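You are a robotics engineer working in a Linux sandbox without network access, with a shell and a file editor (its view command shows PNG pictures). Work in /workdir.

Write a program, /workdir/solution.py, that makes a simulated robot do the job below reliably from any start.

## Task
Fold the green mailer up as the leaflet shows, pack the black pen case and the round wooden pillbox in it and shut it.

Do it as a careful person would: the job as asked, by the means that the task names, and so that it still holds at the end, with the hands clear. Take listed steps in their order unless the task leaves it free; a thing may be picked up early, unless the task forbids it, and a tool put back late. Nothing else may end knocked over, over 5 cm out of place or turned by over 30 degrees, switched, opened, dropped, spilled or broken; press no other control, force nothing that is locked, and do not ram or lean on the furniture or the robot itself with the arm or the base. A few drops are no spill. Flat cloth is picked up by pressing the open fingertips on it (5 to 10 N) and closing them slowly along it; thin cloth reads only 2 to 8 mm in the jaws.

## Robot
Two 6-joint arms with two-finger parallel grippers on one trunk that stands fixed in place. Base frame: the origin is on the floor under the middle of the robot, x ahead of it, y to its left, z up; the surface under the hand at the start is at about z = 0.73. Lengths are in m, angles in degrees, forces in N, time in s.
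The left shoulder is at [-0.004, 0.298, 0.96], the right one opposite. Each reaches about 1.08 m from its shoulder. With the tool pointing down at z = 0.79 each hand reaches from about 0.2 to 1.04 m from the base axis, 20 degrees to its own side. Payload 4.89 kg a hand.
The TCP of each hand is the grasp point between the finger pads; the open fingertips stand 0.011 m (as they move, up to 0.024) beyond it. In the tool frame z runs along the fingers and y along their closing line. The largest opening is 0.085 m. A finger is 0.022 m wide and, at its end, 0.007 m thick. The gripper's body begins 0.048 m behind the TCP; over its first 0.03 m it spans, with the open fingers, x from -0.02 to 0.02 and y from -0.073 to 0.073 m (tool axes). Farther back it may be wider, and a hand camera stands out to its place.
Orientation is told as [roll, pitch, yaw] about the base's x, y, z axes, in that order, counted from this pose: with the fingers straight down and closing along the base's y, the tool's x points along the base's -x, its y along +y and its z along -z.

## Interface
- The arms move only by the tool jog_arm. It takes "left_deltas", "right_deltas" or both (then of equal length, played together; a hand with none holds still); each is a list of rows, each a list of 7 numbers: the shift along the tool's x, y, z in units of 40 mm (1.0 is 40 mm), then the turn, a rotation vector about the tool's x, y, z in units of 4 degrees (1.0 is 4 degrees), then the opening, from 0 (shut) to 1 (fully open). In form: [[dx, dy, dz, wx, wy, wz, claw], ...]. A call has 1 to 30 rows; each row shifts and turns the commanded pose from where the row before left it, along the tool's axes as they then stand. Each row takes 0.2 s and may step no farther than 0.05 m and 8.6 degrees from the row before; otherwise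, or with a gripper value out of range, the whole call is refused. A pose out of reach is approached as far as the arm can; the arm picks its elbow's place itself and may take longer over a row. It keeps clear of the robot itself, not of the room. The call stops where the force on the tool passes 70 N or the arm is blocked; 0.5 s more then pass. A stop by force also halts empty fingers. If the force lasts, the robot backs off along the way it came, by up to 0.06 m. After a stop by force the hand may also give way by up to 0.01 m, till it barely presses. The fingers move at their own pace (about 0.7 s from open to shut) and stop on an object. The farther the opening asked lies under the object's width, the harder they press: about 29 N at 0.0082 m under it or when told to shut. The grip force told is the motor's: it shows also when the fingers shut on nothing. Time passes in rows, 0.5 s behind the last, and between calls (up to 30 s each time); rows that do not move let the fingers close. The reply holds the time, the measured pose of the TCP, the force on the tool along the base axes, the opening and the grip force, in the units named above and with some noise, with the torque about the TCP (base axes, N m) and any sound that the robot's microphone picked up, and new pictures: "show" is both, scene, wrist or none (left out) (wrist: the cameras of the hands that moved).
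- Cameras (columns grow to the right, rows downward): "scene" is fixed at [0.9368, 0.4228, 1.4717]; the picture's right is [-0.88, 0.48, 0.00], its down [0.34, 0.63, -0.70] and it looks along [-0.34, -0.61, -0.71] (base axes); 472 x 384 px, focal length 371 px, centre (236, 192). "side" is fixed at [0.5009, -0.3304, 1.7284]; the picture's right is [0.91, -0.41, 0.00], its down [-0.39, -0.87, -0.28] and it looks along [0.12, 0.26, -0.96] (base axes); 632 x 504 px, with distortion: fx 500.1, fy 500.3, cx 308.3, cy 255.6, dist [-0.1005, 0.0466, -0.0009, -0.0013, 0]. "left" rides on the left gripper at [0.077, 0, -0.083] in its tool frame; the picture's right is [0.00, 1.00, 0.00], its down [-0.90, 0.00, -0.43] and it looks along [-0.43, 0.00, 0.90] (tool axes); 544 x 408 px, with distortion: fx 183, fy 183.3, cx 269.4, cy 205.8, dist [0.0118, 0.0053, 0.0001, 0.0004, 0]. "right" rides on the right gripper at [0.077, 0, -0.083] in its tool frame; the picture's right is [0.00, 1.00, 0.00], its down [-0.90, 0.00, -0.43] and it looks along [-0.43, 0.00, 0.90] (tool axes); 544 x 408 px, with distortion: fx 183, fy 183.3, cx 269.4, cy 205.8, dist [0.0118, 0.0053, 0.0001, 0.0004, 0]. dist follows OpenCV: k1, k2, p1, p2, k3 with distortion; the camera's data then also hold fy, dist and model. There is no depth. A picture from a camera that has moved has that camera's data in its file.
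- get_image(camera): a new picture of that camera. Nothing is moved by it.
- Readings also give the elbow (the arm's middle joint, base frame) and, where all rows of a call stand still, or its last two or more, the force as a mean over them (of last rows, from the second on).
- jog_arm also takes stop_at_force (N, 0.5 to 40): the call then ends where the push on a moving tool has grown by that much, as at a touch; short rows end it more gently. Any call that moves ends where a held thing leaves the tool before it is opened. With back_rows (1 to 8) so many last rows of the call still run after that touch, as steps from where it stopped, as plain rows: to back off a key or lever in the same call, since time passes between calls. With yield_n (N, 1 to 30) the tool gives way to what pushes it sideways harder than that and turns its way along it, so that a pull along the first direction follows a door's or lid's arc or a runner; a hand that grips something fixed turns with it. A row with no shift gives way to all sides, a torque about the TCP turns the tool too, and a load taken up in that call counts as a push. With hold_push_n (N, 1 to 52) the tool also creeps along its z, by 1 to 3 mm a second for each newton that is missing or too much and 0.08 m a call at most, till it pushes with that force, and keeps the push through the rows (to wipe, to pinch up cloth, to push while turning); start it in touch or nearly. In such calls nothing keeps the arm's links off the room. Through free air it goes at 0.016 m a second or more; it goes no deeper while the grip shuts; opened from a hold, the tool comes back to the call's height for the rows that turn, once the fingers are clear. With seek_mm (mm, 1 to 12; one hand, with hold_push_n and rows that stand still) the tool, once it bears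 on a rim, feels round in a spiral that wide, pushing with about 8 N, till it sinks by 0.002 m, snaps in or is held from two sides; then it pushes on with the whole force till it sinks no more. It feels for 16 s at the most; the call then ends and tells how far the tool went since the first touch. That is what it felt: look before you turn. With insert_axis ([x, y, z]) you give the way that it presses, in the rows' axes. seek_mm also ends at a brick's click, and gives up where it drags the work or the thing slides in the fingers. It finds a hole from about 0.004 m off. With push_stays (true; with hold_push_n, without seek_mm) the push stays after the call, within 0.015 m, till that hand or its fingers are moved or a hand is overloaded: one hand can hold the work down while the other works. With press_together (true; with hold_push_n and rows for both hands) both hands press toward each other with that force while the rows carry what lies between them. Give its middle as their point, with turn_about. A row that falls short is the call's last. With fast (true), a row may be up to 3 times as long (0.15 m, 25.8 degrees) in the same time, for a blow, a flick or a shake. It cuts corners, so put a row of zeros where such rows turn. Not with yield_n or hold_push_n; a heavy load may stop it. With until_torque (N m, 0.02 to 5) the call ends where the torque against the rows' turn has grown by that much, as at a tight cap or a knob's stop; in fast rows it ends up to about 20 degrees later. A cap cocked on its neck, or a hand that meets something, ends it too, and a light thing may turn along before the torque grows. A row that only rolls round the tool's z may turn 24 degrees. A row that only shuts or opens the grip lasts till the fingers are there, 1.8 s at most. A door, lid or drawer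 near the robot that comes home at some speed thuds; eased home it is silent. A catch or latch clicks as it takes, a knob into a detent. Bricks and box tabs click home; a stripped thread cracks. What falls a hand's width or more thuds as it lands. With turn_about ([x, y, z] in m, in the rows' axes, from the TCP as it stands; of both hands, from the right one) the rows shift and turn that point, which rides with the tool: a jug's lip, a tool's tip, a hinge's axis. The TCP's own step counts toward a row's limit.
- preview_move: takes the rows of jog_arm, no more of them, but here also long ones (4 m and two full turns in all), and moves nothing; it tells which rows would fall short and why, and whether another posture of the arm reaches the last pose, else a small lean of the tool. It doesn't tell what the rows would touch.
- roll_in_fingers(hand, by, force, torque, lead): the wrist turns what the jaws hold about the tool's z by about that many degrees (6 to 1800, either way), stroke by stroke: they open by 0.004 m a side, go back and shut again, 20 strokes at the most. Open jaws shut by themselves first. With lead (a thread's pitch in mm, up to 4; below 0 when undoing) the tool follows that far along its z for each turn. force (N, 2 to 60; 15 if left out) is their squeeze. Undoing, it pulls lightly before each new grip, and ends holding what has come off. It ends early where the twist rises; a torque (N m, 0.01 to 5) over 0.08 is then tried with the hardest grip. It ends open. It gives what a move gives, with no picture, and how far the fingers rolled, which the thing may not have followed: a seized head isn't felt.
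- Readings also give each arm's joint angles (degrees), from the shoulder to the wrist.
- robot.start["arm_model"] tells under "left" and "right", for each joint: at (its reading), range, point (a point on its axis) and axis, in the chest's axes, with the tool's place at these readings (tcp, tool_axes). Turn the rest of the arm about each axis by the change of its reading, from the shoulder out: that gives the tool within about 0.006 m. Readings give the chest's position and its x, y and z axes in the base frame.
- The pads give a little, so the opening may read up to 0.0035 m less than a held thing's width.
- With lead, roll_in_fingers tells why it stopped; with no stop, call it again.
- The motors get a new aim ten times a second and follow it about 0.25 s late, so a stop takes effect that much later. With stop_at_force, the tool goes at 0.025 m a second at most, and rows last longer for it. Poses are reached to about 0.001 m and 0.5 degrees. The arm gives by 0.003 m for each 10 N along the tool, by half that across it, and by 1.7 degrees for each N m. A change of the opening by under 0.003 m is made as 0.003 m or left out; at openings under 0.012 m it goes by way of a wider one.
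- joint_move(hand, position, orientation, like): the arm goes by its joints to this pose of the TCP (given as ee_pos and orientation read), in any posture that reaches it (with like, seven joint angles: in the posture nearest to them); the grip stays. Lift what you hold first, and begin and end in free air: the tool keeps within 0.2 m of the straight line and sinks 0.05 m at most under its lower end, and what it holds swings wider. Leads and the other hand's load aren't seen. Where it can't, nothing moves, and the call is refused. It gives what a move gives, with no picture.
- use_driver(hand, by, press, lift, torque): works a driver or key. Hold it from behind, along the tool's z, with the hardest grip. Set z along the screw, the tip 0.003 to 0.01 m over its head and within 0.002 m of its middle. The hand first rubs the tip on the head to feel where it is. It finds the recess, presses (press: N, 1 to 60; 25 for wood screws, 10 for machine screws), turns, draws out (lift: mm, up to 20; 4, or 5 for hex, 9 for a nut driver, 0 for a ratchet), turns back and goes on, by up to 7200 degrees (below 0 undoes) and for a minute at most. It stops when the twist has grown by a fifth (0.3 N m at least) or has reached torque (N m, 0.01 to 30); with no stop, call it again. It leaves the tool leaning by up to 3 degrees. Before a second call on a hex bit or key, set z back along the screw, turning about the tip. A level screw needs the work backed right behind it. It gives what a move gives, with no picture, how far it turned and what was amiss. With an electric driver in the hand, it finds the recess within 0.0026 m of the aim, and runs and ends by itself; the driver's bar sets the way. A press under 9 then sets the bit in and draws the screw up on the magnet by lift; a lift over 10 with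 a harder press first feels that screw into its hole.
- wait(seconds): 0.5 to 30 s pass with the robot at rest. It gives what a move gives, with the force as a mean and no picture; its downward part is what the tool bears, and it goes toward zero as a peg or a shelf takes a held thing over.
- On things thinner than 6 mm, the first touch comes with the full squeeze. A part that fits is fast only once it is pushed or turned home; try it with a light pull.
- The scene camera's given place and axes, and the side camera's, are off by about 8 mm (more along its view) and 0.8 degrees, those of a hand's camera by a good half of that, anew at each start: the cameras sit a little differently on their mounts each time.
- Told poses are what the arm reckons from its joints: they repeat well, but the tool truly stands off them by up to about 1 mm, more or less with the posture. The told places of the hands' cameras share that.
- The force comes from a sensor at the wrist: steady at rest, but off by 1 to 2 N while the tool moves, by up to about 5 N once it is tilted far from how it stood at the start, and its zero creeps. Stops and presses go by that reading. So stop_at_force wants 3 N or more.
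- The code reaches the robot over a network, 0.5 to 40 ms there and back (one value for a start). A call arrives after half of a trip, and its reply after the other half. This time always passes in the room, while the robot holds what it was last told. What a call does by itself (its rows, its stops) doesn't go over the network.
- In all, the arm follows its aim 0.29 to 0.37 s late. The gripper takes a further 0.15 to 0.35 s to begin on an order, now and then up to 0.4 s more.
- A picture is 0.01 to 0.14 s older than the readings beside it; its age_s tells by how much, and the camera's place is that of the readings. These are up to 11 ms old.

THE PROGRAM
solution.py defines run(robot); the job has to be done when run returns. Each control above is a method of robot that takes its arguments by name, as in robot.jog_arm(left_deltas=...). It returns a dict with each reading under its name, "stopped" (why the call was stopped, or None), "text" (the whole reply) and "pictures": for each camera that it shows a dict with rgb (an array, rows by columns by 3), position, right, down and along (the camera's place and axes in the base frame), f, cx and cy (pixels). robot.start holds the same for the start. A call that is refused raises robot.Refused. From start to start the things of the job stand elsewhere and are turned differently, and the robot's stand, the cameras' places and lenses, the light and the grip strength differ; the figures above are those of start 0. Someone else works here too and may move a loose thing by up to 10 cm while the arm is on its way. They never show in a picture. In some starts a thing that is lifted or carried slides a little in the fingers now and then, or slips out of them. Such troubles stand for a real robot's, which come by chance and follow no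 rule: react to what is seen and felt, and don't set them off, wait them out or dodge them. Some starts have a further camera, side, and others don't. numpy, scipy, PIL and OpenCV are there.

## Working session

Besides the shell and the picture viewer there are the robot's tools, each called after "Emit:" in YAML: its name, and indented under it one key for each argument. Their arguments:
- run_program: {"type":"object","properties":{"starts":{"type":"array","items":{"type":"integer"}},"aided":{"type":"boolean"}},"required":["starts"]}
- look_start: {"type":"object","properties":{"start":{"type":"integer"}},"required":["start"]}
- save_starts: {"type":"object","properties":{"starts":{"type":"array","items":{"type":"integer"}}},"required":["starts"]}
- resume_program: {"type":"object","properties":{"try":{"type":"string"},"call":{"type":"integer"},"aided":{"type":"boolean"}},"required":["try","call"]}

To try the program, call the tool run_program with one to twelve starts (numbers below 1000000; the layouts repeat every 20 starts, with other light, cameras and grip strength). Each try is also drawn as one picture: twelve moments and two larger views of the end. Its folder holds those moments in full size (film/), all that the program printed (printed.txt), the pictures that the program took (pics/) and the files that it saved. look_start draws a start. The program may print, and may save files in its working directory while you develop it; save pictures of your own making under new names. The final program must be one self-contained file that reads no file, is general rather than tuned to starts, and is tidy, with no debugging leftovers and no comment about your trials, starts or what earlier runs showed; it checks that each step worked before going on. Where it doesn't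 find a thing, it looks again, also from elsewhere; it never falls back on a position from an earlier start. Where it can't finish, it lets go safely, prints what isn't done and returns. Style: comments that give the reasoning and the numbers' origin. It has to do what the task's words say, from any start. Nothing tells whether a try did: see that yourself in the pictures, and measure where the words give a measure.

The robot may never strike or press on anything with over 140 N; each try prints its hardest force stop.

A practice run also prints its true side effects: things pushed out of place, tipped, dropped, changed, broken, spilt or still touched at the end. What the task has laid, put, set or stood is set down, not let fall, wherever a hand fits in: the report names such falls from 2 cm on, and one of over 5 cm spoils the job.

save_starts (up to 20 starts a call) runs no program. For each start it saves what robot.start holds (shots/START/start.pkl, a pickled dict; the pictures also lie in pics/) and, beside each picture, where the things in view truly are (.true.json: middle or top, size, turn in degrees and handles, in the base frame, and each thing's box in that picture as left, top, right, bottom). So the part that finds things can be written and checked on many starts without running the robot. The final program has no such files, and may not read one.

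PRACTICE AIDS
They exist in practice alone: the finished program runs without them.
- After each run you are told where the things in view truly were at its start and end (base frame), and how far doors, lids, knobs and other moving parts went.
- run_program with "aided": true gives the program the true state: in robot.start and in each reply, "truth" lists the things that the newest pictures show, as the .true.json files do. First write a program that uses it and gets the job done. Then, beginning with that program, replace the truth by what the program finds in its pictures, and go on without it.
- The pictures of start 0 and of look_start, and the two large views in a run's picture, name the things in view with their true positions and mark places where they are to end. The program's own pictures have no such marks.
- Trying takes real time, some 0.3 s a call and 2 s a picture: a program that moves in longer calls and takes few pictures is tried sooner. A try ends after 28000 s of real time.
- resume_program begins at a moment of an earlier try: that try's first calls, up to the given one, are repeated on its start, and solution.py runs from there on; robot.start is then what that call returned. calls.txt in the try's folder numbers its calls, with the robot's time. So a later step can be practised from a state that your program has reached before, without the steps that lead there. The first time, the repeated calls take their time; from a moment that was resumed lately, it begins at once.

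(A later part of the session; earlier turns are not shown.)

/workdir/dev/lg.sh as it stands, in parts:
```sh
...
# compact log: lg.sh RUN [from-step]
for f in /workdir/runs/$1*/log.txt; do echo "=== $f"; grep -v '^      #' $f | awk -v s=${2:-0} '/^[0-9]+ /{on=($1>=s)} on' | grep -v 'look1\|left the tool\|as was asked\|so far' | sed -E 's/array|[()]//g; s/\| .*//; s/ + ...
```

```bash
cd /workdir; awk '/^10 /{on=1} /^11 /{on=0} on' runs/052_start132/log.txt | cut -c1-190 | sed -E 's/array|[()]//g; s/\| .*//; s/ +/ /g'; grep -h 'find ' runs/052*/log.txt | grep -v '^0' | sed -E 's/array|[()]//g; s/ +/ /g' | awk '{printf "%s %s; ", $2, ($2=="pen"?$4:$3)}'
```

```text
10 pack the pillbox
 #286 t=543.8 FL [-0.1 0.8 -0.3] FR [-0.8 0.5 1.7] o=0.0,0.0 self.hands.move{side: [self.aloftself.hands.aim[side]] fo
 #287 t=544.8 FL [ 1.1 0.7 -0.5] FR [-0. -0.1 2. ] o=0.0,0.0 self.hands.move{side: [self.reachableside, frame.poseside
 #288 t=547.0 FL [ 0.2 0.6 -0.1] FR [ 0.4 -0.2 1.3] o=0.0,81.5 self.hands.move{side: [self.alofthover, hover]}
 find pillbox 0.83 [319.1, 97.6], 88 true [320.6, 98. , 10. ], -82, 0
 #291 t=549.3 FL [0.3 0.4 0. ] FR [ 0.2 -0.2 1.4] o=0.0,81.5 return self.hands.move{side: poses}, **options
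 #292 t=551.0 FL [ 0.1 0.7 -0.2] FR [0.3 0.1 1.3] o=0.0,81.5 return self.hands.move{side: poses}, **options
 #293 t=553.0 FL [ 0.4 0.2 -0.2] FR [0.5 0.1 1.3] o=0.0,51.5 return self.hands.move{side: poses}, **options
 >> 555.9 stopped in row 13 right hand: the held thing left the tool; the commanded pose is now the measured one
 #294 t=555.9 FL [ 0.2 0.6 -0.7] FR [0.4 0.3 1.4] o=0.0,46.0 return self.hands.move{side: poses}, **options
 !! FAILED the pillbox is not between the fingers ['pack:self.fetchname', 'fetch:carry*way', 'carry:raise Failedf"the {name} is not between']
 <failed> t=556 [ 1. , -2.2, 1. ], 0 B=89.4 F=89.4 beR=89.5 feL=89.5 feR=89.5 flap=56.9 inL=90.5 inR=86.2 lid=-19.4 outR=89.6 topL=88.9 topR=93.1 wingR=89.4 FL [ 0.2 0.6 -0.7] FR
 #299 t=557.9 FL [ 0.1 0.4 -0.1] FR [0.5 0.2 1.6] o=0.0,46.0 hands.move{side: [tcp, axes, opening] * 3 + [back, self.a
 PRINT Trying again: the pillbox is not between the fingers.
 #300 t=559.3 FL [0. 0.8 0. ] FR [-0.8 0. 3.3] o=0.0,0.0 self.hands.move{side: [self.reachableside, frame.poseside
 [look] t=560 [658.3 10.3 -87.5] q=0.77 err=[ 1.2 -2.3] 0.5 tilt=0 
 #304 t=561.5 FL [ 0.4 0.8 -0.4] FR [-0.5 0.1 2.5] o=0.0,0.0 self.hands.move{side: [self.reachableside, frame.poseside
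 [look] t=562 [658.3 10.2 -87.5] q=0.77 err=[ 1.1 -2.3] 0.5 tilt=0 
 #308 t=563.9 FL [-0.1 0.6 -0.3] FR [-0.2 -0.1 2.6] o=0.0,0.0 self.hands.move{side: [self.reachableside, frame.poseside
 #309 t=567.1 FL [ 0.4 0.3 -0.5] FR [0.6 0.1 1.8] o=0.0,0.0 self.goside, OFF_BOX, OVER_BOX
 find pillbox 0.32 None true [189.6, -40.7, 10. ], -54, 0
 #312 t=570.5 FL [-0.1 0.2 -0.3] FR [-0.2 0.1 2.1] o=0.0,0.0 self.goside, OFF_BOX
 #313 t=572.3 FL [-0.2 0.4 -0.3] FR [0. 0.9 2.1] o=0.0,0.0 self.hands.move{side: [self.reachableside, frame.poseside
 #314 t=573.1 FL [-0.1 0.4 0. ] FR [-0.2 0.6 2. ] o=0.0,0.0 self.hands.move{side: [self.aloftself.hands.aim[side]] fo
 #315 t=574.1 FL [-0.2 -0.4 -0.3] FR [0.4 0.5 1.8] o=0.0,0.0 self.hands.move{side: [self.reachableside, frame.poseside
 find pillbox 0.83 [180.5, -42.3], 87 true [189.6, -40.7, 10. ], -54, 0
 #319 t=576.1 FL [-0.3 0.2 -0.4] FR [0.4 0.5 1.8] o=0.0,0.0 self.hands.move{side: [self.aloftself.hands.aim[side]] fo
 #320 t=577.1 FL [ 0.8 0.5 -1.3] FR [0.7 0.4 1.9] o=0.0,0.0 self.hands.move{side: [self.reachableside, frame.poseside
 #321 t=578.9 FL [-0.2 0.7 -0.7] FR [ 0.5 -0. 2.4] o=0.0,81.5 self.hands.move{side: [self.alofthover, hover]}
 find pillbox 0.83 [188.1, -41.1], 87 true [189.6, -40.7, 10. ], -54, 0
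 #324 t=581.2 FL [-0.1 0.6 -0.8] FR [0.6 0.1 1.6] o=0.0,81.5 return self.hands.move{side: poses}, **options
 #325 t=582.9 FL [-0.1 0.8 -0.9] FR [ 0.3 -0. 1.3] o=0.0,81.5 return self.hands.move{side: poses}, **options
 #326 t=585.5 FL [-0.2 0.5 -0.5] FR [ 0.1 -0.3 1.6] o=0.0,51.2 return self.hands.move{side: poses}, **options
 #327 t=588.8 FL [ 0.1 1. -0.6] FR [ 0.2 -0.4 1.6] o=0.0,51.2 return self.hands.move{side: poses}, **options
 #328 t=592.0 FL [ 0. 0.6 -0.1] FR [ 0.6 -0.3 1.8] o=0.0,51.2 return self.hands.move{side: poses}, **options
 >> 593.7 stopped in row 6 right hand: the force on the tool changed by as much as was asked; the commanded pose now l
 #329 t=593.7 FL [ 0.2 0.8 -0.4] FR [ 0.5 -0.2 2.6] o=0.0,51.2 return self.hands.move{side: poses}, **options
 #330 t=595.5 FL [ 0.3 0.9 -0.3] FR [-0.2 -0.5 1.7] o=0.0,59.5 return self.hands.move{side: poses}, **options
 #331 t=596.5 FL [ 0.5 1.2 -0.1] FR [0. 0.7 1.1] o=0.0,59.5 return self.hands.move{side: poses}, **options
 #332 t=598.4 FL [ 0.3 1. -0.2] FR [-0.1 0.4 2. ] o=0.0,0.0 self.goside, OFF_BOX
 #333 t=600.2 FL [-0.8 0.8 -0.6] FR [-0.1 0.1 2.3] o=0.0,0.0 self.hands.move{side: [self.reachableside, frame.poseside
 [look] t=601 [657.9 10.4 -87.5] q=0.76 err=[ 1.3 -2. ] 0.5 tilt=0 
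 #337 t=602.5 FL [ 0.5 0.6 -0.4] FR [-0.3 0.3 1.9] o=0.0,0.0 self.hands.move{side: [self.reachableside, frame.poseside
 #338 t=605.7 FL [ 0.3 1. -0.4] FR [ 0.3 -0.2 1.7] o=0.0,0.0 self.goside, OFF_BOX, OVER_BOX
 find pillbox 0.72 [ -2.4, -19.4], 87 true [ 0.6, -18. , 13. ], -36, 0
 #341 t=608.8 FL [ 0.1 0.4 -0.4] FR [-0.4 0.6 1.7] o=0.0,0.0 self.goside, OFF_BOX
 #342 t=610.6 FL [ 0.1 0.5 -0.2] FR [-0.4 -0.1 1.9] o=0.0,0.0 self.hands.move{side: [self.reachableside, frame.poseside
pen 0.62; pillbox 0.87; pen 0.83; pen 0.86; pen 0.72; pillbox 0.83; pillbox 0.74; pen 0.80; pillbox 0.84; pen 0.84; pen 0.89; pen 0.78; pillbox 0.87; pillbox 0.75; pen 0.74; pillbox 0.77; pen 0.85; pen 0.88; pen 0.80; pillbox 0.83; pillbox 0.72; pen 0.55; pillbox 0.78; pen 0.83; pen 0.87; pen 0.71; pillbox 0.89; pillbox 0.73; pen 0.72; pillbox 0.75; pen 0.87; pen 0.88; pen 0.79; pillbox 0.78; pillbox 0.69; pen 0.64; pillbox 0.76; pen 0.87; pen 0.87; pen 0.76; pillbox 0.83; pillbox 0.32; pillbox 0.83; pillbox 0.83; pillbox 0.72; 
```

Emit:
run_program:
  starts: [133,134,135,136,138,121,125]
  aided: true

```text
start 133: the program ran to its end; ended at 621 s after 328 calls; force stops 0; side effects: none; picture: runs/053_start133/film.png
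truly, at the start (base frame, m): green mailer middle [0.545, -0.044, 0.731], turned -90.0 degrees; black pen case middle [0.693, -0.341, 0.739], turned -120.0 degrees; green mailer inside top [0.549, -0.044, 0.733], turned -90.0 degrees; round wooden pillbox middle [0.553, -0.364, 0.74], turned -63.0 degrees; green mailer left back ear middle [0.634, 0.071, 0.731], turned to 0.0 degrees (shut 90.0, open 0.0); green mailer back wall middle [0.635, -0.044, 0.731], turned to -0.0 degrees (shut 90.0, open 0.0); green mailer left outer wall middle [0.546, 0.082, 0.731], turned to -0.0 degrees (shut 90.0, open 0.0); green mailer left wall top middle [0.547, 0.118, 0.731], turned to 0.0 degrees (shut 90.0, open 0.0); green mailer left lid wing middle [0.723, 0.061, 0.731], turned to 0.0 degrees (shut 90.0, open 0.0); green mailer lid middle [0.722, -0.045, 0.731], turned to -0.0 degrees (shut 90.0, open 0.0); green mailer left inner wall middle [0.547, 0.154, 0.731], turned to 0.0 degrees (shut 90.0, open 0.0); green mailer left front ear middle [0.459, 0.072, 0.731], turned to -0.0 degrees (shut 90.0, open 0.0); green mailer front wall middle [0.457, -0.043, 0.731], turned to -0.0 degrees (shut 90.0, open 0.0); green mailer right back ear middle [0.632, -0.159, 0.731], turned to 0.0 degrees (shut 90.0, open 0.0); green mailer right outer wall middle [0.545, -0.17, 0.731], turned to -0.0 degrees (shut 90.0, open 0.0); green mailer right lid wing middle [0.721, -0.151, 0.731], turned to 0.0 degrees (shut 90.0, open 0.0)
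truly, at the end (base frame, m): green mailer middle [0.583, 0.002, 0.731], turned -59.0 degrees; black pen case middle [0.615, 0.02, 0.742], turned -59.0 degrees; green mailer inside top [0.586, 0.004, 0.733], turned -59.0 degrees; round wooden pillbox middle [0.567, -0.006, 0.743], turned -33.0 degrees; green mailer right wall top middle [0.629, -0.075, 0.796], turned to 93.2 degrees (shut 90.0, open 0.0); green mailer left wall top middle [0.537, 0.08, 0.797], turned to 89.4 degrees (shut 90.0, open 0.0); green mailer right back ear middle [0.656, -0.06, 0.762], turned to 89.5 degrees (shut 90.0, open 0.0); green mailer left back ear middle [0.563, 0.095, 0.762], turned to 89.5 degrees (shut 90.0, open 0.0); green mailer right lid wing middle [0.626, -0.068, 0.77], turned to 89.1 degrees (shut 90.0, open 0.0); green mailer left lid wing middle [0.542, 0.074, 0.77], turned to 89.1 degrees (shut 90.0, open 0.0); green mailer right outer wall middle [0.631, -0.078, 0.764], turned to 89.6 degrees (shut 90.0, open 0.0); green mailer left outer wall middle [0.535, 0.083, 0.764], turned to 89.6 degrees (shut 90.0, open 0.0); green mailer right inner wall middle [0.627, -0.072, 0.764], turned to 86.2 degrees (shut 90.0, open 0.0); green mailer left inner wall middle [0.539, 0.076, 0.765], turned to 89.9 degrees (shut 90.0, open 0.0); green mailer left front ear middle [0.51, 0.063, 0.763], turned to 89.5 degrees (shut 90.0, open 0.0); green mailer right front ear middle [0.602, -0.092, 0.763], turned to 89.5 degrees (shut 90.0, open 0.0)
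truly, parts that move: green mailer left back ear turns from 90 (shut) to 0 (open) degrees: 0 at the start, -20.2 to 162.2 on the way, 89.5 at the end; green mailer back wall turns from 90 (shut) to 0 (open) degrees: -0 at the start, -0 to 145 on the way, 91.2 at the end; green mailer left outer wall turns from 90 (shut) to 0 (open) degrees: -0 at the start, -0.1 to 90.5 on the way, 89.6 at the end; green mailer left wall top turns from 90 (shut) to 0 (open) degrees: 0 at the start, -0.3 to 89.9 on the way, 89.4 at the end; green mailer left lid wing turns from 90 (shut) to 0 (open) degrees: 0 at the start, 0 to 159.2 on the way, 89.1 at the end; green mailer lid turns from 90 (shut) to 0 (open) degrees: -0 at the start, -38.1 to 91.3 on the way, 91.2 at the end; green mailer left inner wall turns from 90 (shut) to 0 (open) degrees: 0 at the start, 0 to 122.8 on the way, 89.9 at the end; green mailer left front ear turns from 90 (shut) to 0 (open) degrees: -0 at the start, -22.8 to 167.7 on the way, 89.5 at the end
The mailer is folded, packed and shut.

start 134: the program ran to its end; ended at 628 s after 334 calls; force stops 0; side effects: none; picture: runs/053_start134/film.png
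truly, at the start (base frame, m): green mailer middle [0.694, -0.112, 0.731], turned -3.0 degrees; black pen case middle [0.644, -0.308, 0.739], turned 159.0 degrees; green mailer inside top [0.694, -0.108, 0.733], turned -3.0 degrees; round wooden pillbox middle [0.567, -0.422, 0.74], turned -51.0 degrees; green mailer left back ear middle [0.583, -0.019, 0.731], turned to 0.0 degrees (shut 90.0, open 0.0); green mailer left lid wing middle [0.596, 0.07, 0.731], turned to 0.0 degrees (shut 90.0, open 0.0); green mailer left outer wall middle [0.568, -0.106, 0.731], turned to -0.0 degrees (shut 90.0, open 0.0); green mailer left wall top middle [0.532, -0.104, 0.731], turned to 0.0 degrees (shut 90.0, open 0.0); green mailer left inner wall middle [0.497, -0.102, 0.731], turned to 0.0 degrees (shut 90.0, open 0.0); green mailer back wall middle [0.698, -0.023, 0.731], turned to -0.0 degrees (shut 90.0, open 0.0); green mailer lid middle [0.702, 0.065, 0.731], turned to -0.0 degrees (shut 90.0, open 0.0); green mailer tuck flap middle [0.706, 0.148, 0.731], turned to -0.0 degrees (shut 90.0, open 0.0); green mailer left front ear middle [0.575, -0.194, 0.731], turned to -0.0 degrees (shut 90.0, open 0.0); green mailer right lid wing middle [0.808, 0.06, 0.731], turned to 0.0 degrees (shut 90.0, open 0.0); green mailer front wall middle [0.69, -0.2, 0.731], turned to 0.0 degrees (shut 90.0, open 0.0); green mailer right back ear middle [0.813, -0.029, 0.731], turned to 0.0 degrees (shut 90.0, open 0.0)
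truly, at the end (base frame, m): green mailer middle [0.539, -0.011, 0.731], turned -88.0 degrees; black pen case middle [0.576, -0.01, 0.742], turned -88.0 degrees; green mailer inside top [0.543, -0.011, 0.733], turned -88.0 degrees; round wooden pillbox middle [0.52, -0.013, 0.743], turned -3.0 degrees; green mailer right wall top middle [0.543, -0.101, 0.796], turned to 94.0 degrees (shut 90.0, open 0.0); green mailer left wall top middle [0.535, 0.079, 0.796], turned to 92.9 degrees (shut 90.0, open 0.0); green mailer right back ear middle [0.574, -0.1, 0.762], turned to 89.5 degrees (shut 90.0, open 0.0); green mailer right lid wing middle [0.544, -0.093, 0.77], turned to 89.1 degrees (shut 90.0, open 0.0); green mailer left back ear middle [0.566, 0.081, 0.762], turned to 89.5 degrees (shut 90.0, open 0.0); green mailer right outer wall middle [0.543, -0.104, 0.764], turned to 89.6 degrees (shut 90.0, open 0.0); green mailer left lid wing middle [0.537, 0.072, 0.77], turned to 89.1 degrees (shut 90.0, open 0.0); green mailer left outer wall middle [0.535, 0.083, 0.764], turned to 89.6 degrees (shut 90.0, open 0.0); green mailer right inner wall middle [0.543, -0.097, 0.764], turned to 85.4 degrees (shut 90.0, open 0.0); green mailer left inner wall middle [0.536, 0.076, 0.764], turned to 86.4 degrees (shut 90.0, open 0.0); green mailer right front ear middle [0.511, -0.102, 0.763], turned to 89.5 degrees (shut 90.0, open 0.0); green mailer left front ear middle [0.504, 0.078, 0.763], turned to 89.5 degrees (shut 90.0, open 0.0)
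truly, parts that move: green mailer left back ear turns from 90 (shut) to 0 (open) degrees: 0 at the start, -22 to 160.7 on the way, 89.5 at the end; green mailer left lid wing turns from 90 (shut) to 0 (open) degrees: 0 at the start, 0 to 157.5 on the way, 89.1 at the end; green mailer left outer wall turns from 90 (shut) to 0 (open) degrees: -0 at the start, -0 to 90.5 on the way, 89.6 at the end; green mailer left wall top turns from 90 (shut) to 0 (open) degrees: 0 at the start, -0.3 to 94.3 on the way, 92.9 at the end; green mailer left inner wall turns from 90 (shut) to 0 (open) degrees: 0 at the start, 0 to 122.9 on the way, 86.4 at the end; green mailer back wall turns from 90 (shut) to 0 (open) degrees: -0 at the start, -0 to 145.7 on the way, 91.2 at the end; green mailer lid turns from 90 (shut) to 0 (open) degrees: -0 at the start, -37.7 to 91.2 on the way, 91.2 at the end; green mailer tuck flap turns from 90 (shut) to 0 (open) degrees: -0 at the start, -0 to 116.5 on the way, 88.4 at the end
The mailer is folded, packed and shut.

start 135: the program ran to its end; ended at 613 s after 322 calls; force stops 0; side effects: none; picture: runs/053_start135/film.png
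truly, at the start (base frame, m): green mailer middle [0.665, 0.049, 0.731], turned -148.0 degrees; black pen case middle [0.755, -0.333, 0.739], turned -87.0 degrees; green mailer inside top [0.667, 0.045, 0.733], turned -148.0 degrees; round wooden pillbox middle [0.639, -0.383, 0.74], turned 21.0 degrees; green mailer right front ear middle [0.521, 0.061, 0.731], turned to -0.0 degrees (shut 90.0, open 0.0); green mailer front wall middle [0.618, 0.123, 0.731], turned to 0.0 degrees (shut 90.0, open 0.0); green mailer right outer wall middle [0.559, -0.019, 0.731], turned to -0.0 degrees (shut 90.0, open 0.0); green mailer right wall top middle [0.529, -0.038, 0.731], turned to -0.0 degrees (shut 90.0, open 0.0); green mailer left front ear middle [0.715, 0.184, 0.731], turned to -0.0 degrees (shut 90.0, open 0.0); green mailer right inner wall middle [0.499, -0.057, 0.731], turned to -0.0 degrees (shut 90.0, open 0.0); green mailer right back ear middle [0.615, -0.087, 0.731], turned to 0.0 degrees (shut 90.0, open 0.0); green mailer back wall middle [0.713, -0.027, 0.731], turned to -0.0 degrees (shut 90.0, open 0.0); green mailer left outer wall middle [0.772, 0.116, 0.731], turned to -0.0 degrees (shut 90.0, open 0.0); green mailer right lid wing middle [0.67, -0.157, 0.731], turned to 0.0 degrees (shut 90.0, open 0.0); green mailer left wall top middle [0.802, 0.135, 0.731], turned to 0.0 degrees (shut 90.0, open 0.0); green mailer left back ear middle [0.809, 0.036, 0.731], turned to 0.0 degrees (shut 90.0, open 0.0)
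truly, at the end (base frame, m): green mailer middle [0.597, 0.055, 0.731], turned -91.0 degrees; black pen case middle [0.634, 0.056, 0.742], turned -91.0 degrees; green mailer inside top [0.601, 0.055, 0.733], turned -91.0 degrees; green mailer left wall top middle [0.599, 0.146, 0.797], turned to 89.9 degrees (shut 90.0, open 0.0); green mailer right wall top middle [0.596, -0.035, 0.796], turned to 93.5 degrees (shut 90.0, open 0.0); green mailer right back ear middle [0.627, -0.035, 0.762], turned to 89.5 degrees (shut 90.0, open 0.0); green mailer left back ear middle [0.63, 0.145, 0.762], turned to 89.5 degrees (shut 90.0, open 0.0); green mailer left lid wing middle [0.6, 0.138, 0.77], turned to 89.1 degrees (shut 90.0, open 0.0); green mailer right lid wing middle [0.597, -0.027, 0.77], turned to 89.7 degrees (shut 90.0, open 0.0); green mailer left outer wall middle [0.599, 0.149, 0.764], turned to 89.6 degrees (shut 90.0, open 0.0); green mailer right outer wall middle [0.596, -0.038, 0.764], turned to 89.6 degrees (shut 90.0, open 0.0); green mailer left inner wall middle [0.599, 0.142, 0.765], turned to 89.5 degrees (shut 90.0, open 0.0); green mailer right inner wall middle [0.596, -0.031, 0.764], turned to 85.9 degrees (shut 90.0, open 0.0); green mailer left front ear middle [0.567, 0.146, 0.763], turned to 89.5 degrees (shut 90.0, open 0.0); green mailer right front ear middle [0.564, -0.034, 0.763], turned to 89.5 degrees (shut 90.0, open 0.0); green mailer lid middle [0.598, 0.055, 0.794], turned to 91.2 degrees (shut 90.0, open 0.0)
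truly, parts that move: green mailer right front ear turns from 90 (shut) to 0 (open) degrees: -0 at the start, -19.4 to 163.7 on the way, 89.5 at the end; green mailer front wall turns from 90 (shut) to 0 (open) degrees: 0 at the start, 0 to 145 on the way, 89.2 at the end; green mailer right outer wall turns from 90 (shut) to 0 (open) degrees: -0 at the start, -0 to 90.4 on the way, 89.6 at the end; green mailer right wall top turns from 90 (shut) to 0 (open) degrees: -0 at the start, -0 to 99.3 on the way, 93.5 at the end; green mailer left front ear turns from 90 (shut) to 0 (open) degrees: -0 at the start, -19.4 to 168.9 on the way, 89.5 at the end; green mailer right inner wall turns from 90 (shut) to 0 (open) degrees: -0 at the start, -0 to 110.3 on the way, 85.9 at the end; green mailer right back ear turns from 90 (shut) to 0 (open) degrees: 0 at the start, -21.3 to 155.5 on the way, 89.5 at the end; green mailer back wall turns from 90 (shut) to 0 (open) degrees: -0 at the start, -0 to 145.4 on the way, 91.1 at the end
The mailer is folded, packed and shut.

start 136: the program ran to its end; ended at 615 s after 323 calls; force stops 0; side effects: none; picture: runs/053_start136/film.png
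truly, at the start (base frame, m): green mailer middle [0.61, -0.019, 0.731], turned -99.0 degrees; black pen case middle [0.714, -0.312, 0.739], turned -116.0 degrees; green mailer inside top [0.614, -0.02, 0.733], turned -99.0 degrees; round wooden pillbox middle [0.512, -0.319, 0.74], turned 32.0 degrees; green mailer left inner wall middle [0.641, 0.175, 0.731], turned to 0.0 degrees (shut 90.0, open 0.0); green mailer left wall top middle [0.636, 0.14, 0.731], turned to 0.0 degrees (shut 90.0, open 0.0); green mailer left outer wall middle [0.63, 0.105, 0.731], turned to -0.0 degrees (shut 90.0, open 0.0); green mailer left back ear middle [0.715, 0.08, 0.731], turned to 0.0 degrees (shut 90.0, open 0.0); green mailer left front ear middle [0.542, 0.108, 0.731], turned to -0.0 degrees (shut 90.0, open 0.0); green mailer left lid wing middle [0.801, 0.057, 0.731], turned to 0.0 degrees (shut 90.0, open 0.0); green mailer back wall middle [0.698, -0.034, 0.731], turned to -0.0 degrees (shut 90.0, open 0.0); green mailer front wall middle [0.522, -0.005, 0.731], turned to 0.0 degrees (shut 90.0, open 0.0); steel bush middle [0.645, 0.395, 0.744], turned -90.0 degrees; black spacer middle [0.7, 0.395, 0.747], turned -90.0 degrees; knurled brass nut middle [0.59, 0.395, 0.745], turned -90.0 degrees; green mailer right inner wall middle [0.578, -0.214, 0.731], turned to 0.0 degrees (shut 90.0, open 0.0)
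truly, at the end (base frame, m): green mailer middle [0.543, -0.008, 0.731], turned -90.0 degrees; black pen case middle [0.579, -0.008, 0.742], turned -90.0 degrees; green mailer inside top [0.547, -0.008, 0.733], turned -90.0 degrees; round wooden pillbox middle [0.526, -0.007, 0.743], turned 62.0 degrees; green mailer left wall top middle [0.543, 0.082, 0.796], turned to 92.5 degrees (shut 90.0, open 0.0); green mailer right wall top middle [0.543, -0.098, 0.796], turned to 93.1 degrees (shut 90.0, open 0.0); green mailer left back ear middle [0.574, 0.082, 0.762], turned to 89.5 degrees (shut 90.0, open 0.0); green mailer right back ear middle [0.574, -0.098, 0.762], turned to 89.5 degrees (shut 90.0, open 0.0); green mailer left lid wing middle [0.544, 0.074, 0.77], turned to 89.1 degrees (shut 90.0, open 0.0); green mailer right lid wing middle [0.544, -0.09, 0.77], turned to 90.8 degrees (shut 90.0, open 0.0); green mailer left outer wall middle [0.543, 0.086, 0.764], turned to 89.6 degrees (shut 90.0, open 0.0); green mailer right outer wall middle [0.543, -0.102, 0.764], turned to 89.6 degrees (shut 90.0, open 0.0); green mailer left inner wall middle [0.543, 0.078, 0.764], turned to 86.8 degrees (shut 90.0, open 0.0); green mailer right inner wall middle [0.543, -0.094, 0.764], turned to 86.2 degrees (shut 90.0, open 0.0); green mailer left front ear middle [0.511, 0.082, 0.763], turned to 89.5 degrees (shut 90.0, open 0.0); green mailer right front ear middle [0.511, -0.098, 0.763], turned to 89.5 degrees (shut 90.0, open 0.0)
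truly, parts that move: green mailer left inner wall turns from 90 (shut) to 0 (open) degrees: 0 at the start, 0 to 123.5 on the way, 86.8 at the end; green mailer left wall top turns from 90 (shut) to 0 (open) degrees: 0 at the start, -0.3 to 94 on the way, 92.5 at the end; green mailer left outer wall turns from 90 (shut) to 0 (open) degrees: -0 at the start, -0.2 to 90.5 on the way, 89.6 at the end; green mailer left back ear turns from 90 (shut) to 0 (open) degrees: 0 at the start, -18.8 to 162.8 on the way, 89.5 at the end; green mailer left front ear turns from 90 (shut) to 0 (open) degrees: -0 at the start, -19.2 to 167.2 on the way, 89.5 at the end; green mailer left lid wing turns from 90 (shut) to 0 (open) degrees: 0 at the start, 0 to 158.6 on the way, 89.1 at the end; green mailer back wall turns from 90 (shut) to 0 (open) degrees: -0 at the start, -0 to 144.5 on the way, 91.2 at the end; green mailer front wall turns from 90 (shut) to 0 (open) degrees: 0 at the start, 0 to 144.9 on the way, 89.2 at the end
The mailer is folded, packed and shut.

start 138: the program ran to its end; ended at 659 s after 360 calls; force stops 0; side effects: none; picture: runs/053_start138/film.png
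truly, at the start (base frame, m): green mailer middle [0.74, 0.266, 0.731], turned 84.0 degrees; black pen case middle [0.912, -0.005, 0.739], turned 162.0 degrees; green mailer inside top [0.736, 0.266, 0.733], turned 84.0 degrees; round wooden pillbox middle [0.97, 0.078, 0.74], turned -74.0 degrees; green mailer right lid wing middle [0.575, 0.39, 0.731], turned to 0.0 degrees (shut 90.0, open 0.0); green mailer right back ear middle [0.665, 0.389, 0.731], turned to 0.0 degrees (shut 90.0, open 0.0); green mailer right inner wall middle [0.76, 0.462, 0.731], turned to 0.0 degrees (shut 90.0, open 0.0); green mailer right wall top middle [0.757, 0.427, 0.731], turned to 0.0 degrees (shut 90.0, open 0.0); green mailer right outer wall middle [0.753, 0.391, 0.731], turned to -0.0 degrees (shut 90.0, open 0.0); green mailer left inner wall middle [0.719, 0.07, 0.731], turned to 0.0 degrees (shut 90.0, open 0.0); green mailer lid middle [0.564, 0.284, 0.731], turned to -0.0 degrees (shut 90.0, open 0.0); green mailer back wall middle [0.651, 0.275, 0.731], turned to -0.0 degrees (shut 90.0, open 0.0); black spacer middle [0.463, 0.668, 0.747], turned -45.0 degrees; steel bush middle [0.424, 0.629, 0.744], turned -45.0 degrees; green mailer left wall top middle [0.723, 0.105, 0.731], turned to -0.0 degrees (shut 90.0, open 0.0); green mailer tuck flap middle [0.481, 0.293, 0.731], turned to -0.0 degrees (shut 90.0, open 0.0)
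truly, at the end (base frame, m): green mailer middle [0.633, 0.326, 0.731], turned -59.0 degrees; black pen case middle [0.911, -0.007, 0.739], turned 164.0 degrees; green mailer inside top [0.636, 0.328, 0.733], turned -59.0 degrees; round wooden pillbox middle [0.97, 0.078, 0.74], turned -74.0 degrees; green mailer right lid wing middle [0.72, 0.281, 0.856], turned to 87.5 degrees (shut 90.0, open 0.0); green mailer right wall top middle [0.679, 0.248, 0.796], turned to 92.8 degrees (shut 90.0, open 0.0); green mailer tuck flap middle [0.697, 0.364, 0.923], turned to 57.2 degrees (shut 90.0, open 0.0); green mailer right outer wall middle [0.68, 0.245, 0.764], turned to 89.6 degrees (shut 90.0, open 0.0); green mailer lid middle [0.697, 0.364, 0.848], turned to -19.4 degrees (shut 90.0, open 0.0); green mailer front wall middle [0.584, 0.297, 0.764], turned to 89.1 degrees (shut 90.0, open 0.0); green mailer back wall middle [0.682, 0.355, 0.764], turned to 90.1 degrees (shut 90.0, open 0.0); green mailer left lid wing middle [0.636, 0.424, 0.856], turned to 88.3 degrees (shut 90.0, open 0.0); green mailer left wall top middle [0.587, 0.404, 0.797], turned to 89.2 degrees (shut 90.0, open 0.0); green mailer left inner wall middle [0.589, 0.4, 0.765], turned to 90.2 degrees (shut 90.0, open 0.0); green mailer left outer wall middle [0.585, 0.407, 0.764], turned to 89.6 degrees (shut 90.0, open 0.0)
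truly, parts that move: green mailer right lid wing turns from 90 (shut) to 0 (open) degrees: 0 at the start, 0 to 158.3 on the way, 87.5 at the end; green mailer right back ear turns from 90 (shut) to 0 (open) degrees: 0 at the start, -20.4 to 158.8 on the way, 89.5 at the end; green mailer right inner wall turns from 90 (shut) to 0 (open) degrees: 0 at the start, 0 to 110.9 on the way, 86.6 at the end; green mailer right wall top turns from 90 (shut) to 0 (open) degrees: 0 at the start, -0.2 to 99.3 on the way, 92.8 at the end; green mailer right outer wall turns from 90 (shut) to 0 (open) degrees: -0 at the start, -0 to 90.4 on the way, 89.6 at the end; green mailer left inner wall turns from 90 (shut) to 0 (open) degrees: 0 at the start, 0 to 122.6 on the way, 90.2 at the end; green mailer lid turns from 90 (shut) to 0 (open) degrees: -0 at the start, -39.4 to 7.1 on the way, -19.4 at the end; green mailer back wall turns from 90 (shut) to 0 (open) degrees: -0 at the start, -0 to 145 on the way, 90.1 at the end
Trying again: an arm was stopped (out of reach).
Trying again: an arm was stopped (out of reach).
Given up: an arm was stopped (out of reach). Not done: pack the pen case; pack the pillbox; shut the lid.

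start 121: the program ran to its end; ended at 610 s after 325 calls; force stops 0; side effects: none; picture: runs/053_start121/film.png
truly, at the start (base frame, m): green mailer middle [0.697, -0.062, 0.731], turned 176.0 degrees; black pen case middle [0.505, -0.467, 0.739], turned -96.0 degrees; green mailer inside top [0.697, -0.066, 0.733], turned 176.0 degrees; round wooden pillbox middle [0.667, -0.46, 0.74], turned -74.0 degrees; green mailer right outer wall middle [0.572, -0.053, 0.731], turned to -0.0 degrees (shut 90.0, open 0.0); green mailer right wall top middle [0.536, -0.051, 0.731], turned to 0.0 degrees (shut 90.0, open 0.0); green mailer right front ear middle [0.589, 0.033, 0.731], turned to -0.0 degrees (shut 90.0, open 0.0); green mailer right inner wall middle [0.501, -0.048, 0.731], turned to 0.0 degrees (shut 90.0, open 0.0); green mailer right back ear middle [0.576, -0.141, 0.731], turned to 0.0 degrees (shut 90.0, open 0.0); green mailer front wall middle [0.704, 0.026, 0.731], turned to 0.0 degrees (shut 90.0, open 0.0); green mailer back wall middle [0.691, -0.151, 0.731], turned to -0.0 degrees (shut 90.0, open 0.0); green mailer right lid wing middle [0.579, -0.231, 0.731], turned to 0.0 degrees (shut 90.0, open 0.0); green mailer lid middle [0.685, -0.238, 0.731], turned to -0.0 degrees (shut 90.0, open 0.0); green mailer left front ear middle [0.819, 0.017, 0.731], turned to -0.0 degrees (shut 90.0, open 0.0); green mailer left outer wall middle [0.823, -0.071, 0.731], turned to -0.0 degrees (shut 90.0, open 0.0); green mailer left back ear middle [0.806, -0.158, 0.731], turned to 0.0 degrees (shut 90.0, open 0.0)
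truly, at the end (base frame, m): green mailer middle [0.54, -0.063, 0.731], turned -90.0 degrees; black pen case middle [0.577, -0.063, 0.742], turned -90.0 degrees; green mailer inside top [0.544, -0.063, 0.733], turned -90.0 degrees; round wooden pillbox middle [0.524, -0.062, 0.743], turned -30.0 degrees; green mailer left wall top middle [0.541, 0.027, 0.796], turned to 93.0 degrees (shut 90.0, open 0.0); green mailer right wall top middle [0.539, -0.153, 0.796], turned to 93.4 degrees (shut 90.0, open 0.0); green mailer right back ear middle [0.57, -0.153, 0.762], turned to 89.5 degrees (shut 90.0, open 0.0); green mailer left back ear middle [0.572, 0.027, 0.762], turned to 89.5 degrees (shut 90.0, open 0.0); green mailer left lid wing middle [0.542, 0.02, 0.77], turned to 89.1 degrees (shut 90.0, open 0.0); green mailer right lid wing middle [0.541, -0.145, 0.77], turned to 89.1 degrees (shut 90.0, open 0.0); green mailer left outer wall middle [0.541, 0.031, 0.764], turned to 89.6 degrees (shut 90.0, open 0.0); green mailer right outer wall middle [0.539, -0.156, 0.764], turned to 89.6 degrees (shut 90.0, open 0.0); green mailer left inner wall middle [0.541, 0.024, 0.764], turned to 86.4 degrees (shut 90.0, open 0.0); green mailer right inner wall middle [0.539, -0.149, 0.764], turned to 86.0 degrees (shut 90.0, open 0.0); green mailer left front ear middle [0.509, 0.028, 0.763], turned to 89.5 degrees (shut 90.0, open 0.0); green mailer right front ear middle [0.508, -0.153, 0.763], turned to 89.5 degrees (shut 90.0, open 0.0)
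truly, parts that move: green mailer right outer wall turns from 90 (shut) to 0 (open) degrees: -0 at the start, -0.4 to 90.4 on the way, 89.6 at the end; green mailer right wall top turns from 90 (shut) to 0 (open) degrees: 0 at the start, 0 to 99.2 on the way, 93.4 at the end; green mailer right front ear turns from 90 (shut) to 0 (open) degrees: -0 at the start, -20.2 to 165.9 on the way, 89.5 at the end; green mailer right inner wall turns from 90 (shut) to 0 (open) degrees: 0 at the start, 0 to 111.3 on the way, 86 at the end; green mailer right back ear turns from 90 (shut) to 0 (open) degrees: 0 at the start, -19.8 to 155.5 on the way, 89.5 at the end; green mailer front wall turns from 90 (shut) to 0 (open) degrees: 0 at the start, 0 to 145.3 on the way, 89.2 at the end; green mailer back wall turns from 90 (shut) to 0 (open) degrees: -0 at the start, -0 to 144.8 on the way, 91.1 at the end; green mailer right lid wing turns from 90 (shut) to 0 (open) degrees: 0 at the start, 0 to 159.6 on the way, 89.1 at the end
The mailer is folded, packed and shut.

start 125: the program ran to its end; ended at 606 s after 312 calls; force stops 0; side effects: none; picture: runs/053_start125/film.png
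truly, at the start (base frame, m): green mailer middle [0.612, -0.078, 0.731], turned -101.0 degrees; black pen case middle [0.65, -0.495, 0.739], turned -54.0 degrees; green mailer inside top [0.616, -0.079, 0.733], turned -101.0 degrees; round wooden pillbox middle [0.71, -0.34, 0.74], turned -108.0 degrees; green mailer left outer wall middle [0.637, 0.046, 0.731], turned to -0.0 degrees (shut 90.0, open 0.0); green mailer left front ear middle [0.549, 0.052, 0.731], turned to -0.0 degrees (shut 90.0, open 0.0); green mailer left wall top middle [0.644, 0.081, 0.731], turned to 0.0 degrees (shut 90.0, open 0.0); green mailer front wall middle [0.525, -0.061, 0.731], turned to 0.0 degrees (shut 90.0, open 0.0); green mailer left back ear middle [0.721, 0.018, 0.731], turned to 0.0 degrees (shut 90.0, open 0.0); green mailer back wall middle [0.7, -0.095, 0.731], turned to -0.0 degrees (shut 90.0, open 0.0); green mailer left inner wall middle [0.651, 0.115, 0.731], turned to 0.0 degrees (shut 90.0, open 0.0); green mailer left lid wing middle [0.806, -0.008, 0.731], turned to 0.0 degrees (shut 90.0, open 0.0); green mailer right outer wall middle [0.588, -0.202, 0.731], turned to -0.0 degrees (shut 90.0, open 0.0); green mailer lid middle [0.785, -0.112, 0.731], turned to -0.0 degrees (shut 90.0, open 0.0); green mailer right front ear middle [0.504, -0.174, 0.731], turned to -0.0 degrees (shut 90.0, open 0.0); green mailer right back ear middle [0.676, -0.208, 0.731], turned to 0.0 degrees (shut 90.0, open 0.0)
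truly, at the end (base frame, m): green mailer middle [0.599, -0.063, 0.731], turned -91.0 degrees; black pen case middle [0.636, -0.064, 0.742], turned -91.0 degrees; green mailer inside top [0.603, -0.063, 0.733], turned -91.0 degrees; round wooden pillbox middle [0.583, -0.062, 0.743], turned -79.0 degrees; green mailer left wall top middle [0.601, 0.028, 0.797], turned to 88.1 degrees (shut 90.0, open 0.0); green mailer right wall top middle [0.598, -0.153, 0.796], turned to 93.1 degrees (shut 90.0, open 0.0); green mailer right back ear middle [0.629, -0.153, 0.762], turned to 89.5 degrees (shut 90.0, open 0.0); green mailer left back ear middle [0.632, 0.027, 0.762], turned to 89.5 degrees (shut 90.0, open 0.0); green mailer left lid wing middle [0.602, 0.02, 0.77], turned to 89.1 degrees (shut 90.0, open 0.0); green mailer right lid wing middle [0.599, -0.145, 0.77], turned to 89.1 degrees (shut 90.0, open 0.0); green mailer left outer wall middle [0.601, 0.031, 0.764], turned to 89.6 degrees (shut 90.0, open 0.0); green mailer right outer wall middle [0.598, -0.156, 0.764], turned to 89.6 degrees (shut 90.0, open 0.0); green mailer left inner wall middle [0.601, 0.024, 0.765], turned to 91.3 degrees (shut 90.0, open 0.0); green mailer right inner wall middle [0.598, -0.149, 0.764], turned to 86.2 degrees (shut 90.0, open 0.0); green mailer left front ear middle [0.569, 0.028, 0.763], turned to 89.7 degrees (shut 90.0, open 0.0); green mailer right front ear middle [0.566, -0.152, 0.763], turned to 89.5 degrees (shut 90.0, open 0.0)
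truly, parts that move: green mailer left outer wall turns from 90 (shut) to 0 (open) degrees: -0 at the start, -0.8 to 90.5 on the way, 89.6 at the end; green mailer left front ear turns from 90 (shut) to 0 (open) degrees: -0 at the start, -22.9 to 166.1 on the way, 89.7 at the end; green mailer left wall top turns from 90 (shut) to 0 (open) degrees: 0 at the start, -0.2 to 89.1 on the way, 88.1 at the end; green mailer front wall turns from 90 (shut) to 0 (open) degrees: 0 at the start, 0 to 146.3 on the way, 89.2 at the end; green mailer left back ear turns from 90 (shut) to 0 (open) degrees: 0 at the start, -21.1 to 161.2 on the way, 89.5 at the end; green mailer back wall turns from 90 (shut) to 0 (open) degrees: -0 at the start, -0 to 145.3 on the way, 91.2 at the end; green mailer left inner wall turns from 90 (shut) to 0 (open) degrees: 0 at the start, 0 to 122.9 on the way, 91.3 at the end; green mailer left lid wing turns from 90 (shut) to 0 (open) degrees: 0 at the start, 0 to 157.8 on the way, 89.1 at the end
The mailer is folded, packed and shut.
```

```bash
cd /workdir; awk '/^9 /{on=1} on' runs/053_start138/log.txt | cut -c1-230 | sed -E 's/array|[()]//g; s/\| .*//; s/ +/ /g; s/FL \[[^]]*\] FR \[[^]]*\]//' | head -24; grep table runs/053_start138/log.txt; cat dev/reach.py; sed -n '70,100p' dev/dry.py
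```

```text
9 pack the pen case
 #332 t=634.8  o=0.0,0.0 self.hands.move{side: [self.aloftself.hands.aim[side]] fo
 #333 t=635.9  o=0.0,0.0 self.hands.move{side: [self.reachableside, frame.poseside
 #334 t=639.0  o=66.0,0.0 self.hands.move{side: [self.alofthover, hover]}
 !! FAILED an arm was stopped out of reach ['pack:self.fetchname', 'fetch:thing, side, axes, stowed = self.over_th', 'over_thing:self.hands.move{side: [self.alofthover']
 <failed> t=639 [ 0.3, -1.3, 1. ], 0 B=90.1 F=89.1 beR=89.5 feR=89.5 flap=57.2 inL=90.2 inR=86.6 lid=-19.4 outL=89.6 outR=89.6 topL=89.2 topR=92.8 wingL=88.3 wingR=87.5  o=66.0,0.0
 PRINT Trying again: an arm was stopped out of reach.
 #339 t=642.3  o=0.0,0.0 self.hands.move{side: [self.reachableside, frame.poseside
 [look] t=643 [634.1 327. -59.7] q=0.75 err=[ 0.3 -1.4] 0.7 tilt=0 
 #343 t=644.5  o=0.0,0.0 self.hands.move{side: [self.aloftself.hands.aim[side]] fo
 #344 t=645.6  o=0.0,0.0 self.hands.move{side: [self.reachableside, frame.poseside
 #345 t=648.9  o=66.0,0.0 self.hands.move{side: [self.alofthover, hover]}
 !! FAILED an arm was stopped out of reach ['pack:self.fetchname', 'fetch:thing, side, axes, stowed = self.over_th', 'over_thing:self.hands.move{side: [self.alofthover']
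 <failed> t=649 [ 0.3, -1.4, 1. ], 0 B=90.1 F=89.1 beR=89.5 feR=89.5 flap=57.2 inL=90.2 inR=86.6 lid=-19.4 outL=89.6 outR=89.6 topL=89.2 topR=92.8 wingL=88.3 wingR=87.5  o=66.0,0.0
 PRINT Trying again: an arm was stopped out of reach.
 #350 t=652.1  o=0.0,0.0 self.hands.move{side: [self.reachableside, frame.poseside
 [look] t=653 [634. 327.1 -59.8] q=0.77 err=[ 0.5 -1.4] 0.8 tilt=0 
 #354 t=654.3  o=0.0,0.0 self.hands.move{side: [self.aloftself.hands.aim[side]] fo
 #355 t=655.4  o=0.0,0.0 self.hands.move{side: [self.reachableside, frame.poseside
 #356 t=658.5  o=66.0,0.0 self.hands.move{side: [self.alofthover, hover]}
 !! FAILED an arm was stopped out of reach ['pack:self.fetchname', 'fetch:thing, side, axes, stowed = self.over_th', 'over_thing:self.hands.move{side: [self.alofthover']
 <failed> t=658 [ 0.5, -1.4, 1. ], 0 B=90.1 F=89.1 beR=89.5 feR=89.5 flap=57.2 inL=90.2 inR=86.6 lid=-19.4 outL=89.6 outR=89.6 topL=89.2 topR=92.8 wingL=88.3 wingR=87.5  o=66.0,0.0
 PRINT Given up: an arm was stopped out of reach. Not done: pack the pen case; pack the pillbox; shut the lid.
  table [388.2 387.7 -45. ] [-571.8  836.7] 436 mounts [ 4.1  0.9 -1.  -0.4 -0.9 -0.2] [ 6.8  6.1  0.9 -0.2 -0.4 -0.1]
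import geo,pickle,numpy as np
_st=pickle.load(open('/workdir/shots/3/start.pkl','rb'))
ARM={-1:geo.Arm(_st,'left'),1:geo.Arm(_st,'right')}
def seg(P,a,b):
    e=b-a; u=np.clip((P-a)@e/(e@e),0,1); return np.linalg.norm(P-a-u[...,None]*e,axis=-1)
def beam(P): return np.hypot(np.maximum(P[...,0]-150,0),np.maximum(P[...,2]-800,0))
def margins(side,pose,q=None):
    """pose in base mm -> dict of margins (neg = bad), q, links"""
    arm=ARM[side]; q,e=arm.ik(pose[0]/1000,pose[1],arm.at if q is None else q); _,R,P,Ax=arm.fk(q); P=P*1000
    w3=pose[0]-pose[1][:,2]*242; pts=pose[0]+geo.hand_pts(pose[2])[0]@pose[1].T
    elb=P[2]+(P[1]-P[2])@Ax[1]*Ax[1]
    m={'ik':-e*1000+2 if e>1e-3 else 99,'elbow':157-q[2],'straight':q[2]-15,'w2':beam(P[4])-64,'w1':beam(P[3])-64,'w3':beam(w3)-60,'hand':beam(pts).min()-20,
       'upper':min(seg(w3,P[1],elb),seg(P[4],P[1],elb))-125,'handup':seg(pts,P[1],elb).min()-80,'q6':175-abs(q[5]),'q4':273-q[3],'q5':abs(q[4])-12}
    return m,q,(P,w3)
if __name__=='__main__':
    exec(open('core.py').read()); F=Frame(0,0,730,-90)
    rows,good=pickle.load(open('lim.pkl','rb'))
    for q,w1,w2,w3,v,why in rows:
        m,q,_=margins(1,F.pose(1,v[:3],lean(*v[3:])),q); k=min(m,key=m.get)
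        if abs(m[k])>4: print(np.round(v),k,round(m[k]),'hand',round(m['hand']),'up',round(m['upper']),round(m['handup']))
    print(len(rows))
    return f'{path[-12:]} edge {job.table.frame.place[0]:.0f} wall {job.table.ends[1]:.0f} t={r.t:.0f}\n'+'\n'.join(out)
if __name__=='__main__':
    P=sorted(p for a in sys.argv[1:] for p in glob.glob(f'/workdir/runs/{a}*'))
    for o in multiprocessing.Pool(2).imap(dry,P): print(o,flush=True)
```

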